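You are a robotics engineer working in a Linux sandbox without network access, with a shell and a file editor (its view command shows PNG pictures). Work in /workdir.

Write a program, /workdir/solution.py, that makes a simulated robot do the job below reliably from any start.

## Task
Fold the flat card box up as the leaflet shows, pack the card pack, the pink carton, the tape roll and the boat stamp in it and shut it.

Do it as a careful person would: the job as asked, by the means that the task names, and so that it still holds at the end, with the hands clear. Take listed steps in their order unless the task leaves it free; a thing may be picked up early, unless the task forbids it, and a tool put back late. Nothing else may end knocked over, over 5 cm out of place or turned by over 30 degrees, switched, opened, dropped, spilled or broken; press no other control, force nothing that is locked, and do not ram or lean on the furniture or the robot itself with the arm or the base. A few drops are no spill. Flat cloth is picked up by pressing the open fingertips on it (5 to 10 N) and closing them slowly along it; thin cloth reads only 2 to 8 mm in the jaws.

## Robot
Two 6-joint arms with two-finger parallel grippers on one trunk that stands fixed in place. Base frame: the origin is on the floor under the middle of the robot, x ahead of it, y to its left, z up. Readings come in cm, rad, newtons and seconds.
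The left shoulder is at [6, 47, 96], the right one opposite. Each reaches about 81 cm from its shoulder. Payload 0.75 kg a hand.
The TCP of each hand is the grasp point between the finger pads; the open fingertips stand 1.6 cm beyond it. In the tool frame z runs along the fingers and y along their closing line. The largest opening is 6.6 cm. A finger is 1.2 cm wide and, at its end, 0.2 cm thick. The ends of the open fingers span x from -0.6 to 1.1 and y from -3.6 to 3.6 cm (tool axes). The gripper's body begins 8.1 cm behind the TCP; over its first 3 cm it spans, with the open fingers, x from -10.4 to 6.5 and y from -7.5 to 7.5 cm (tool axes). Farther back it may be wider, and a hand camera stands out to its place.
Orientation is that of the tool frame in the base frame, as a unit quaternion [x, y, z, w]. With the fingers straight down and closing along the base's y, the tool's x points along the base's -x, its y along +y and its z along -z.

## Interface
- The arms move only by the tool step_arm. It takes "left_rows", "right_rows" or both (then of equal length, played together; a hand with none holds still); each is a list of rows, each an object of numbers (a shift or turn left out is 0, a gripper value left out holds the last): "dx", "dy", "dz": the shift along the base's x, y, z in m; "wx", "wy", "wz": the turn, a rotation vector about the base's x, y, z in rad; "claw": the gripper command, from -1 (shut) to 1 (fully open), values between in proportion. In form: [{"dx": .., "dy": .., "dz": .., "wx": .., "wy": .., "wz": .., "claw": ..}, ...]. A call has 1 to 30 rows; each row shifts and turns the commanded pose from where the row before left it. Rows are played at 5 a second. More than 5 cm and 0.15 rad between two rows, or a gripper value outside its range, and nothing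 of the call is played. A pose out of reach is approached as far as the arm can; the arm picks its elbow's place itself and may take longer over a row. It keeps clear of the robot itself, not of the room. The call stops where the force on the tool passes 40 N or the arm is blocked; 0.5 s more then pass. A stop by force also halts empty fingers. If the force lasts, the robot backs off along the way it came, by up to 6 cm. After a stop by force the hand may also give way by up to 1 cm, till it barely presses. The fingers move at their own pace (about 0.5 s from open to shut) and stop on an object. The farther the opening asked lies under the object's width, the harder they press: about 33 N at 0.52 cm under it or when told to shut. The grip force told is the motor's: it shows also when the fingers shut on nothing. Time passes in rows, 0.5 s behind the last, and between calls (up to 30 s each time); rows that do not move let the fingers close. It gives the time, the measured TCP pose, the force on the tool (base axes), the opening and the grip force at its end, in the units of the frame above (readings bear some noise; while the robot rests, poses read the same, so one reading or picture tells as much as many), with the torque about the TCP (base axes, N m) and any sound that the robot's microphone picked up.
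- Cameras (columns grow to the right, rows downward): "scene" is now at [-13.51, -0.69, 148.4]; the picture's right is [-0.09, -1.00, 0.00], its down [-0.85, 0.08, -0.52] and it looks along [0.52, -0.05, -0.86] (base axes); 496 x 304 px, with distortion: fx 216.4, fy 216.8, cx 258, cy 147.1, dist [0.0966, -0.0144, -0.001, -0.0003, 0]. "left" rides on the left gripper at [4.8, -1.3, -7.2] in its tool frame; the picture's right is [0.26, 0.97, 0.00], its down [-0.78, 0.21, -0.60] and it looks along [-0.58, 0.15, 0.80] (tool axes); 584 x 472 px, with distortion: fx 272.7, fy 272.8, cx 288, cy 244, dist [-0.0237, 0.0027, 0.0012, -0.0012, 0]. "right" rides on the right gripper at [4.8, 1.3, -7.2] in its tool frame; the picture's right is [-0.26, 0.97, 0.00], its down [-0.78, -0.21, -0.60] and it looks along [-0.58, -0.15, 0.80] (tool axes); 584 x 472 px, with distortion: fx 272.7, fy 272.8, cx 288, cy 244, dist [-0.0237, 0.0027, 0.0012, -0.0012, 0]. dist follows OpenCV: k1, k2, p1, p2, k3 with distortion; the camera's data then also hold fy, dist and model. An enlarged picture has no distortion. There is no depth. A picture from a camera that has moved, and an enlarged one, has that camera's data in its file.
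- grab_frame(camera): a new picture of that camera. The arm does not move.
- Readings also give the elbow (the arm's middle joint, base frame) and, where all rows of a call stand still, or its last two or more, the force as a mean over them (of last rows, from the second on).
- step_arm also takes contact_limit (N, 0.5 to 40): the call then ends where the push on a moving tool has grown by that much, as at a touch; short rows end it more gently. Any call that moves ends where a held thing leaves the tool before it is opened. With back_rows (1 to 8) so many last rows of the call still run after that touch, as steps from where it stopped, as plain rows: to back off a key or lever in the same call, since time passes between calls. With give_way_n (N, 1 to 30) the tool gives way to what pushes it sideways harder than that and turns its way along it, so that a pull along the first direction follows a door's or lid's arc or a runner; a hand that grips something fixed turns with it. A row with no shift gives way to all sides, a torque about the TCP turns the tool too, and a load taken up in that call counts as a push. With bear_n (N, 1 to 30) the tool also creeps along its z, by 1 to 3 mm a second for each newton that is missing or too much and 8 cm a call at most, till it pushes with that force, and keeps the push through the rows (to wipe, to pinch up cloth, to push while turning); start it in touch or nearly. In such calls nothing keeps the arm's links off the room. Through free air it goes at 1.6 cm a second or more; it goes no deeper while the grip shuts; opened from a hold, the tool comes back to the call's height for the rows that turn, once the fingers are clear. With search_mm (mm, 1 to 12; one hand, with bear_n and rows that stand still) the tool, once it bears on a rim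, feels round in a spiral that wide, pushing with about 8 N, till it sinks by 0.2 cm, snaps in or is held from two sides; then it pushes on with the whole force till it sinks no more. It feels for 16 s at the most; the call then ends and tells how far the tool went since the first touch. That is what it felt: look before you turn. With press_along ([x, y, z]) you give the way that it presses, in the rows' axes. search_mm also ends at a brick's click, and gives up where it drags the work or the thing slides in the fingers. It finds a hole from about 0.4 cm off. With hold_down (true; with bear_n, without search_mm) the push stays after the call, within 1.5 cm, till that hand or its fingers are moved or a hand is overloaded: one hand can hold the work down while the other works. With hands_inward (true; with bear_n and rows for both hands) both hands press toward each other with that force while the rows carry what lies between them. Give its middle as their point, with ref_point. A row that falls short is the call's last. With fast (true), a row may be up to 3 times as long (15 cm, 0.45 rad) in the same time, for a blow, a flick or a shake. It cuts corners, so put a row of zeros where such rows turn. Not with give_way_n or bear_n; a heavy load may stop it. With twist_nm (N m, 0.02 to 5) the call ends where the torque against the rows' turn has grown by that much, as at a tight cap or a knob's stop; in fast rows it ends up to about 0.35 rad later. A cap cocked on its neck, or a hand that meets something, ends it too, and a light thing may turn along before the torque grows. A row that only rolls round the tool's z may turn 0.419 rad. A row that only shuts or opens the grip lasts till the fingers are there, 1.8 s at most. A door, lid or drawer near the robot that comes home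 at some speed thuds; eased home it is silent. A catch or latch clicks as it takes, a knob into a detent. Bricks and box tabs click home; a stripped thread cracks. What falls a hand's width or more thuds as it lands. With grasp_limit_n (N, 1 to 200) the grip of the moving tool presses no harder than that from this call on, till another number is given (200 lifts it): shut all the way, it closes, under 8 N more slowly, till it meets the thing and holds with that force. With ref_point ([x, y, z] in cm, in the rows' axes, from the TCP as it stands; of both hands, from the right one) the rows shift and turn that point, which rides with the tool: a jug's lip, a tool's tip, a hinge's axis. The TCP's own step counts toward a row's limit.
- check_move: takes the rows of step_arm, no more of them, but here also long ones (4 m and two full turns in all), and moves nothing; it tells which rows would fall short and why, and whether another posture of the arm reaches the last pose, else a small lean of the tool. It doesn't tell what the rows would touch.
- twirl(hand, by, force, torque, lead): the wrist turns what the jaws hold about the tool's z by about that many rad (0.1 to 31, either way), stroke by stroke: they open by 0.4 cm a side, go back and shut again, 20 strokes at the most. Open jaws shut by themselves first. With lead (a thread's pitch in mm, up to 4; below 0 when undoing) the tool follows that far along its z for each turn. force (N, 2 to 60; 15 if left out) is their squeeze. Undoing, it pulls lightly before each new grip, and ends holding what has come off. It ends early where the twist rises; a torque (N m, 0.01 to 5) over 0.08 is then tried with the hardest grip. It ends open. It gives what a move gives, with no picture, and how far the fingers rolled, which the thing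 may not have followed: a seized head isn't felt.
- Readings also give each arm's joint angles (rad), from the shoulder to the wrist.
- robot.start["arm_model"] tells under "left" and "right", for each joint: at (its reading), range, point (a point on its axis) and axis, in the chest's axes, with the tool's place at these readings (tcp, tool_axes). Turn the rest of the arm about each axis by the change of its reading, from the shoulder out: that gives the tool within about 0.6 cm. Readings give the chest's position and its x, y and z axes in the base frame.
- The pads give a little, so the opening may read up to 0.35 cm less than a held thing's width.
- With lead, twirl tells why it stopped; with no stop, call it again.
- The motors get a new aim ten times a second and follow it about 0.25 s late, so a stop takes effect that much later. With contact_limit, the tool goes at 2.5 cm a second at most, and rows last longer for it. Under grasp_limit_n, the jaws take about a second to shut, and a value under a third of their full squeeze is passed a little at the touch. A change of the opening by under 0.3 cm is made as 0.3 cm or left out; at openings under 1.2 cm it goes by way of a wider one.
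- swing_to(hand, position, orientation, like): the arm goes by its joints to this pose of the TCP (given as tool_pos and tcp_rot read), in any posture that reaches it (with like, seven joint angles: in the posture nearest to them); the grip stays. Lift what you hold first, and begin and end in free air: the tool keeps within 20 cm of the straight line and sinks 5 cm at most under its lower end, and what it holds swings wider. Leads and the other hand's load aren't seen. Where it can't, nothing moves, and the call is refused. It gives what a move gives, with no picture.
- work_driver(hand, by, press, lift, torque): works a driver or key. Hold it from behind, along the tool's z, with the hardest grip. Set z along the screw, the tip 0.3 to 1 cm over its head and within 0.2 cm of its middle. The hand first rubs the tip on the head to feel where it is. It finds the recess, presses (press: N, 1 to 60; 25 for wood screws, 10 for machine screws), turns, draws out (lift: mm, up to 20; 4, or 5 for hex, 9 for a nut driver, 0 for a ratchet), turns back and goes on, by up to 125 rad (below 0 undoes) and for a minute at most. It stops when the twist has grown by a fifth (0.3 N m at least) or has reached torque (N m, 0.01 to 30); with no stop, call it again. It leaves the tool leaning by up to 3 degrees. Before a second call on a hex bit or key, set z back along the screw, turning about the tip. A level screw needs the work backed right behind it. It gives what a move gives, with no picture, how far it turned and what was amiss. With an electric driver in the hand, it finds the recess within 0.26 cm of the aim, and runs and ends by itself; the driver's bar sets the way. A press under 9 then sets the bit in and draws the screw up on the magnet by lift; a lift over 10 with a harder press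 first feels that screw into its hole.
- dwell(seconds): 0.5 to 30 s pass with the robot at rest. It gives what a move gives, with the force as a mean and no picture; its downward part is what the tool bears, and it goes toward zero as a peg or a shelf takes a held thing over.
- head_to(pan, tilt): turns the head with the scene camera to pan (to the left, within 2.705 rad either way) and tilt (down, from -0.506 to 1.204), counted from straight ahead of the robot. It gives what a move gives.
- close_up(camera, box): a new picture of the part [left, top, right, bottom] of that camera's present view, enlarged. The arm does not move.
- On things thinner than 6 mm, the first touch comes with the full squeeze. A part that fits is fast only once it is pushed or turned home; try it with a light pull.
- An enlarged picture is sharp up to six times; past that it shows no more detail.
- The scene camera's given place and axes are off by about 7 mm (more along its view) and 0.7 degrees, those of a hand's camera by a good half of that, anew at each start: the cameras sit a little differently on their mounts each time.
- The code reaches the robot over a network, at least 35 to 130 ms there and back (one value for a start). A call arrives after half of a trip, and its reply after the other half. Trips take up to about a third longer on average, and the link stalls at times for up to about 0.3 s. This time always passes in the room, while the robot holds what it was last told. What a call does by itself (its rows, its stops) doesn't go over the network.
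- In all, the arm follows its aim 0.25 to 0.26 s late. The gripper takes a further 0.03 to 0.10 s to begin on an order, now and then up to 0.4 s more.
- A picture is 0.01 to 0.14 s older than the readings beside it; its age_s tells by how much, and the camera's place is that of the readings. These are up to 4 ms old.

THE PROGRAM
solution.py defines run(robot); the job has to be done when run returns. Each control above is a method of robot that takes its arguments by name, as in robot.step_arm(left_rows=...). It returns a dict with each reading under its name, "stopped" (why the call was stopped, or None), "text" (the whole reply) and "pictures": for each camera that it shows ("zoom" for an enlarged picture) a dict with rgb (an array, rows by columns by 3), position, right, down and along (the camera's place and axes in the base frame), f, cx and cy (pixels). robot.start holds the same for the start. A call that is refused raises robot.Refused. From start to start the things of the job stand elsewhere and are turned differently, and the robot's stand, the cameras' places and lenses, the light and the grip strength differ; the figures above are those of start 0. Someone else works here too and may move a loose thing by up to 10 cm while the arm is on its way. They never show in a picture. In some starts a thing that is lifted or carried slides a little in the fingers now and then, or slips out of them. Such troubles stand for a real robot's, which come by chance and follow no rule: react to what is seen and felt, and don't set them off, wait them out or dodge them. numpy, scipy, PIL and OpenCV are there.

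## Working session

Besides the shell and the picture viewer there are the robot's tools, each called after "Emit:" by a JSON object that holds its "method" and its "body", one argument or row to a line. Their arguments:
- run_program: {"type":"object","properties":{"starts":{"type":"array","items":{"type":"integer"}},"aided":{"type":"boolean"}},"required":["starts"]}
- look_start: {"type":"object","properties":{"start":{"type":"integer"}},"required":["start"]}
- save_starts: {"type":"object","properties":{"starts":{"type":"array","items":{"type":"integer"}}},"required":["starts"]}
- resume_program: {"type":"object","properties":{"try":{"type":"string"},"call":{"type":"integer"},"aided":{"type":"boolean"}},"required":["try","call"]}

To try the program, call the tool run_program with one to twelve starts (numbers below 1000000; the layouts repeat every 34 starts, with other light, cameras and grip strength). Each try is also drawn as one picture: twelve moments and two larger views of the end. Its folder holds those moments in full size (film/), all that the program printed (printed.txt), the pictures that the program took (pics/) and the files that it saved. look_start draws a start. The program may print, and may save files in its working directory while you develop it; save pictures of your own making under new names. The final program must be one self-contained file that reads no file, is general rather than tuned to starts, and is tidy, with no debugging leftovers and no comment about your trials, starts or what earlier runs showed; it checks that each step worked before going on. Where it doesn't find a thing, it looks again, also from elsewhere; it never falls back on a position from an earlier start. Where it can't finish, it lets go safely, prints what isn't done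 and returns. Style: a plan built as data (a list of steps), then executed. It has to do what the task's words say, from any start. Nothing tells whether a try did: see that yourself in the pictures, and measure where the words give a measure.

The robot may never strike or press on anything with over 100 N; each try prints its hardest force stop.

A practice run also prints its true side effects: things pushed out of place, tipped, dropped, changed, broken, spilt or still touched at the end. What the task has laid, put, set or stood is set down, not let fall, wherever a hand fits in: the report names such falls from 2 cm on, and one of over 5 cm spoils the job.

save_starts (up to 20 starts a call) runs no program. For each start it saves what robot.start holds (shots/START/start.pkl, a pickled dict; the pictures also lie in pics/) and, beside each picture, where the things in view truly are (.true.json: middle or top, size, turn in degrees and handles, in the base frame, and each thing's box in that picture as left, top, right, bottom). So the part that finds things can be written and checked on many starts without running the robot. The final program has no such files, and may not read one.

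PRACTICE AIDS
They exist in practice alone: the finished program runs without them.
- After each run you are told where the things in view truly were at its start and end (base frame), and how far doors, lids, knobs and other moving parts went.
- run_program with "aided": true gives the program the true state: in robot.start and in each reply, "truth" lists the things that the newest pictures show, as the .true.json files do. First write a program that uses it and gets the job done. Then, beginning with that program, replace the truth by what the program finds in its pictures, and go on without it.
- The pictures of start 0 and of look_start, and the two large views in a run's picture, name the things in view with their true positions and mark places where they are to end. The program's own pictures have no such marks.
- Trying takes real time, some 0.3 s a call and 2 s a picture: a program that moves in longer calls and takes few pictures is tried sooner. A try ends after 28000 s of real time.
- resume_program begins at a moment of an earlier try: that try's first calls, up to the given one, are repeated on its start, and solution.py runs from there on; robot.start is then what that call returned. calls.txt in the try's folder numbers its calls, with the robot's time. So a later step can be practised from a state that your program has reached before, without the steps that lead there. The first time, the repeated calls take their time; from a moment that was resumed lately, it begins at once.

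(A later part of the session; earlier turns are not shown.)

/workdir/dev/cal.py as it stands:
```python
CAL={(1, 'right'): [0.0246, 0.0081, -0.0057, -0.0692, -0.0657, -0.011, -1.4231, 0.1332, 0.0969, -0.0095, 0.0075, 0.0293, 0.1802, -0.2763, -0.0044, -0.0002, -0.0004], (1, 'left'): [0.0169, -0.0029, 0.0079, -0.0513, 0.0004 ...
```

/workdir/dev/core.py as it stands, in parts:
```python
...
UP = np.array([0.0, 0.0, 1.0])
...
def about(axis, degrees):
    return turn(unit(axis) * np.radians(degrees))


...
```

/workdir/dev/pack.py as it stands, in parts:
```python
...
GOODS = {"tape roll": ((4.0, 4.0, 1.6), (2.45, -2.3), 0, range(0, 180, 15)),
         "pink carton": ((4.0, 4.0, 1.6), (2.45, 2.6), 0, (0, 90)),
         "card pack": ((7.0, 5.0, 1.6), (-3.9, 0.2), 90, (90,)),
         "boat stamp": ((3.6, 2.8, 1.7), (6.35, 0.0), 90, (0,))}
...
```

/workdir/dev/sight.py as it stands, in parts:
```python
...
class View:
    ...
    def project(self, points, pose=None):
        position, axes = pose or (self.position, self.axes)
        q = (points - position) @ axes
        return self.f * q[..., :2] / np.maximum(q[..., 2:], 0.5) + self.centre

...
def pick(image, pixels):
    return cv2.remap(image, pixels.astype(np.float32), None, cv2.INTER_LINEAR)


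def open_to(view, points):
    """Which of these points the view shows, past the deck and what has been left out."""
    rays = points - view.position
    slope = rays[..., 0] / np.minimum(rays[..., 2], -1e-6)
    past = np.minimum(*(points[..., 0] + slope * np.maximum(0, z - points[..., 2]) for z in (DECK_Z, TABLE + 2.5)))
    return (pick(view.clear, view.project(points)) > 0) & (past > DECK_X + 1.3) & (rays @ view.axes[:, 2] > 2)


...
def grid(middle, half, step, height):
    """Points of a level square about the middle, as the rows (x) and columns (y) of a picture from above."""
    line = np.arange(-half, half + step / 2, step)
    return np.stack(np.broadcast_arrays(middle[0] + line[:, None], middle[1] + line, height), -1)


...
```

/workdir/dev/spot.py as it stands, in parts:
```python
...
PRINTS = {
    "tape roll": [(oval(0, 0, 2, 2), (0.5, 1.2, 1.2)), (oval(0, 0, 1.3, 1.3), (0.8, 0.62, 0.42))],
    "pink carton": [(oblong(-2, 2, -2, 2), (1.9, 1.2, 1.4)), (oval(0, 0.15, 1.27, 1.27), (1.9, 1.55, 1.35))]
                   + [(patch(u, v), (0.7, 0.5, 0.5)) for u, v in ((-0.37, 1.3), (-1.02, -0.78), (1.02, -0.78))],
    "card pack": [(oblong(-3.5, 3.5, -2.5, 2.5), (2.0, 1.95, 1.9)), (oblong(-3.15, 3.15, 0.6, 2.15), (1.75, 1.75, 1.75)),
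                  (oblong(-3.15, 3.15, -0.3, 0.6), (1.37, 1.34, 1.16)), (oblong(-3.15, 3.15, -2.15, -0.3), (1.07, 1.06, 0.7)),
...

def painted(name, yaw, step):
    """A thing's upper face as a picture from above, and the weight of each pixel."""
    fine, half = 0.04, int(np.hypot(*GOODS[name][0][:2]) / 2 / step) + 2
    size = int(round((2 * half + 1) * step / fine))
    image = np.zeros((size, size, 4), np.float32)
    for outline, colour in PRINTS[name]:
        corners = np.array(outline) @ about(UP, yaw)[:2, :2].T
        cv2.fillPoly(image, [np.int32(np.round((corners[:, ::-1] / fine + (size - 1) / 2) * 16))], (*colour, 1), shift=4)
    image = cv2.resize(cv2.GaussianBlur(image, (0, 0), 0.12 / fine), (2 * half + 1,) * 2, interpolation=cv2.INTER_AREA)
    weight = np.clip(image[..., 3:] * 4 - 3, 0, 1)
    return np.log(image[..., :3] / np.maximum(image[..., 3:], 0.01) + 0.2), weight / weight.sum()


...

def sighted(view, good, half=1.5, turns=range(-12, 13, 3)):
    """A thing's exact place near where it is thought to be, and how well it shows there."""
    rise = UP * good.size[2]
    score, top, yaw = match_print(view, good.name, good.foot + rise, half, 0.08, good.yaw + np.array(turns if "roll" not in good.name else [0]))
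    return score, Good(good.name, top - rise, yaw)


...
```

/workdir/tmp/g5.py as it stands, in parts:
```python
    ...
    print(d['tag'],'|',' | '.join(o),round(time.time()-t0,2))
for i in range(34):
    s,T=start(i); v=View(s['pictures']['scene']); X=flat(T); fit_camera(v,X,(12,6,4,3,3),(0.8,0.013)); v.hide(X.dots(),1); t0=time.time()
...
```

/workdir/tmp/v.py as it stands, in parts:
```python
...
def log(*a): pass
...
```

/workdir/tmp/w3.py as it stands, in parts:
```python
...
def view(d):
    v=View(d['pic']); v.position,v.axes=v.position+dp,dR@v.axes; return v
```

```bash
cd /workdir; python3 - <<'E'
s=open('/workdir/dev/spot.py').read()
a=s.index('def painted'); b=s.index('def sighted')
s=s[:a]+'''WOOD = np.array([1.75, 1.4, 1.0], np.float32)


def tint(colours):
    """Colours on a scale on which more light only adds a constant, and wood is neutral."""
    return np.log((colours + 0.2) / (WOOD + 0.2)).astype(np.float32)


def painted(name, yaw, step):
    """A thing's upper face as a picture from above, its mean brightness taken off, and the weight of each pixel."""
    fine, half = 0.04, int(np.hypot(*GOODS[name][0][:2]) / 2 / step) + 2
    size = int(round((2 * half + 1) * step / fine))
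    image = np.zeros((size, size, 4), np.float32)
    for outline, colour in PRINTS[name]:
        corners = np.array(outline) @ about(UP, yaw)[:2, :2].T
        cv2.fillPoly(image, [np.int32(np.round((corners[:, ::-1] / fine + (size - 1) / 2) * 16))], (*colour, 1), shift=4)
    image = cv2.resize(cv2.GaussianBlur(image, (0, 0), 0.1 / fine), (2 * half + 1,) * 2, interpolation=cv2.INTER_AREA)
    face, weight = tint(image[..., :3] / np.maximum(image[..., 3:], 0.01)), np.clip(image[..., 3] * 4 - 3, 0, 1)
    weight /= weight.sum()
    return face - (face.mean(2) * weight).sum(), weight


def match_print(view, name, top, half, step, yaws):
    """How well (up to 1), where and at which yaw a thing's print shows in the level square about `top`."""
    cells = grid(top, half + 4.5, step, top[2])
    footprint = step * view.f / np.linalg.norm(top - view.position)
    image = tint(pick(cv2.GaussianBlur(view.rgb, (0, 0), 0.4 * footprint), view.project(cells)) / view.table)
    planes = np.dstack([image.mean(2), (image ** 2).sum(2), ~open_to(view, cells)]).astype(np.float32)
    outside, best = np.abs(cells - top).max(2) > half, (-np.inf,)
    for yaw in yaws:
        face, weight = painted(name, yaw, step)
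        mean, square, hidden = cv2.split(cv2.filter2D(planes, -1, weight))
        shared = sum(cv2.filter2D(image[..., c], -1, face[..., c] * weight) for c in range(3))
        scores = 2 * shared / (square - 3 * mean ** 2 + ((face ** 2).sum(2) * weight).sum()) - hidden / 2 - 9 * outside
        cell = np.unravel_index(scores.argmax(), scores.shape)
        best = max(best, (scores[cell], cells[cell], yaw), key=lambda found: found[0])
    return best


'''+s[b:]
open('/workdir/dev/spot.py','w').write(s)
E
sed -i 's/for i in range(34):/for i in range(0,34,4):/' tmp/g5.py; python3 tmp/g5.py
```

```text
tape roll scene | tape 0.79 [-1.5 -0. ] 0 | pink 0.05 | card 0.57 [-1.5  0.1] 6 | boat 0.41 [2.  1.4] 12 0.08
tape roll hand | tape 0.84 [0.1 0.1] 0 | pink 0.22 [-0.7  2. ] -12 | card 0.97 [0.1 0.1] 0 | boat 0.92 [ 0.2 -0. ] 0 0.08
pink carton scene | tape 0.03 | pink 0.41 [ 1.8 -0.7] 6 | card 0.97 [-1.5 -0. ] 0 | boat 0.94 [-1.5  0.1] 3 0.08
pink carton hand | tape 0.03 | pink 0.94 [0.1 0.1] 0 | card 0.21 [2.  1.1] 12 | boat 0.94 [0.1 0.1] 0 0.08
card pack scene | tape 0.03 | pink 0.04 | card 0.41 [-1.5  0.1] 3 | boat 0.94 [-1.5 -0. ] 0 0.08
card pack hand | tape 0.03 | pink 0.04 | card 0.96 [0.2 0.1] 0 | boat -0.28 0.09
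card pack scene | tape 0.03 | pink 0.13 | card 0.83 [-1.5 -0. ] -3 | boat 0.58 [-1.5  0.2] 12 0.08
card pack hand | tape 0.03 | pink 0.04 | card 0.97 [ 0.1 -0. ] 0 | boat 0.49 [2. 2.] -12 0.09
boat stamp scene | tape 0.03 | pink 0.04 | card -0.07 | boat 0.64 [-1.6  0.1] 6 0.09
boat stamp hand | tape 0.03 | pink 0.04 | card -0.07 | boat 0.94 [0.1 0.1] 3 0.09
packed scene | tape 0.86 [-1.3 -0.1] 0 | pink 0.92 [-1.4 -0. ] 0 | card 0.96 [-1.3 -0. ] 0 | boat 0.92 [-1.4 -0. ] 0 0.09
packed hand | tape 0.00 | pink 0.07 | card 0.05 | boat -0.06 0.09
0 0.50 [56.8 -9.2] 178 | tape 0.75 [0.2 0.2] -130 | pink 0.74 [0.3 0.2] 0 | card 0.85 [0.2 0. ] -2 | boat 0.68 [-3.1  0.3] 142 3.1
4 0.36 [57.8 -9. ] 177 | tape 0.74 [ 0. -0.] -110 | pink 0.57 [0.5 1.9] -97 | card 0.83 [ 0.  -0.2] 0 | boat 0.71 [-3.2  0.6] 141 3.0
8 0.43 [55.8 -7.8] 177 | tape 0.69 [0.  0.1] -122 | pink 0.63 [0.1 0.3] 8 | card 0.81 [0.  0.1] 0 | boat 0.67 [-7.8  7. ] 147 3.0
12 0.53 [ 55.8 -10. ] 175 | tape 0.71 [-0.1  0.1] -136 | pink 0.71 [-0.1  0.3] 9 | card 0.86 [-0.1 -0.1] -2 | boat 0.66 [-3.   1.8] 73 3.0
16 0.48 [ 57.  -10.5] 176 | tape 0.73 [-0.  -0.1] -150 | pink 0.74 [-0. -0.] -5 | card 0.84 [ 0.1 -0.1] 2 | boat 0.68 [-2.   1.7] -37 2.9
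20 0.57 [ 55.2 -10.5] 177 | tape 0.72 [-0.2 -0.2] -137 | pink 0.75 [-0.2 -0.2] -1 | card 0.86 [ 0.  -0.3] -3 | boat 0.68 [-3.   1.7] 72 3.0
24 0.47 [ 56.8 -10.8] 176 | tape 0.76 [-0.1  0. ] -129 | pink 0.71 [-0.1  0.1] 1 | card 0.87 [-0.1  0. ] -1 | boat 0.69 [-2.6  2.4] 68 2.9
28 0.56 [56. -8.] 176 | tape 0.72 [ 0.2 -0. ] -126 | pink 0.61 [0.9 0.9] -146 | card 0.88 [ 0.2 -0. ] 2 | boat 0.71 [4.4 5.2] 125 2.9
32 0.53 [ 56.5 -10.2] 176 | tape 0.69 [ 0.1 -0.3] -141 | pink 0.72 [ 0.3 -0.1] 1 | card 0.82 [ 0.2 -0.2] -1 | boat 0.64 [-9.8  4.4] 146 2.9
```

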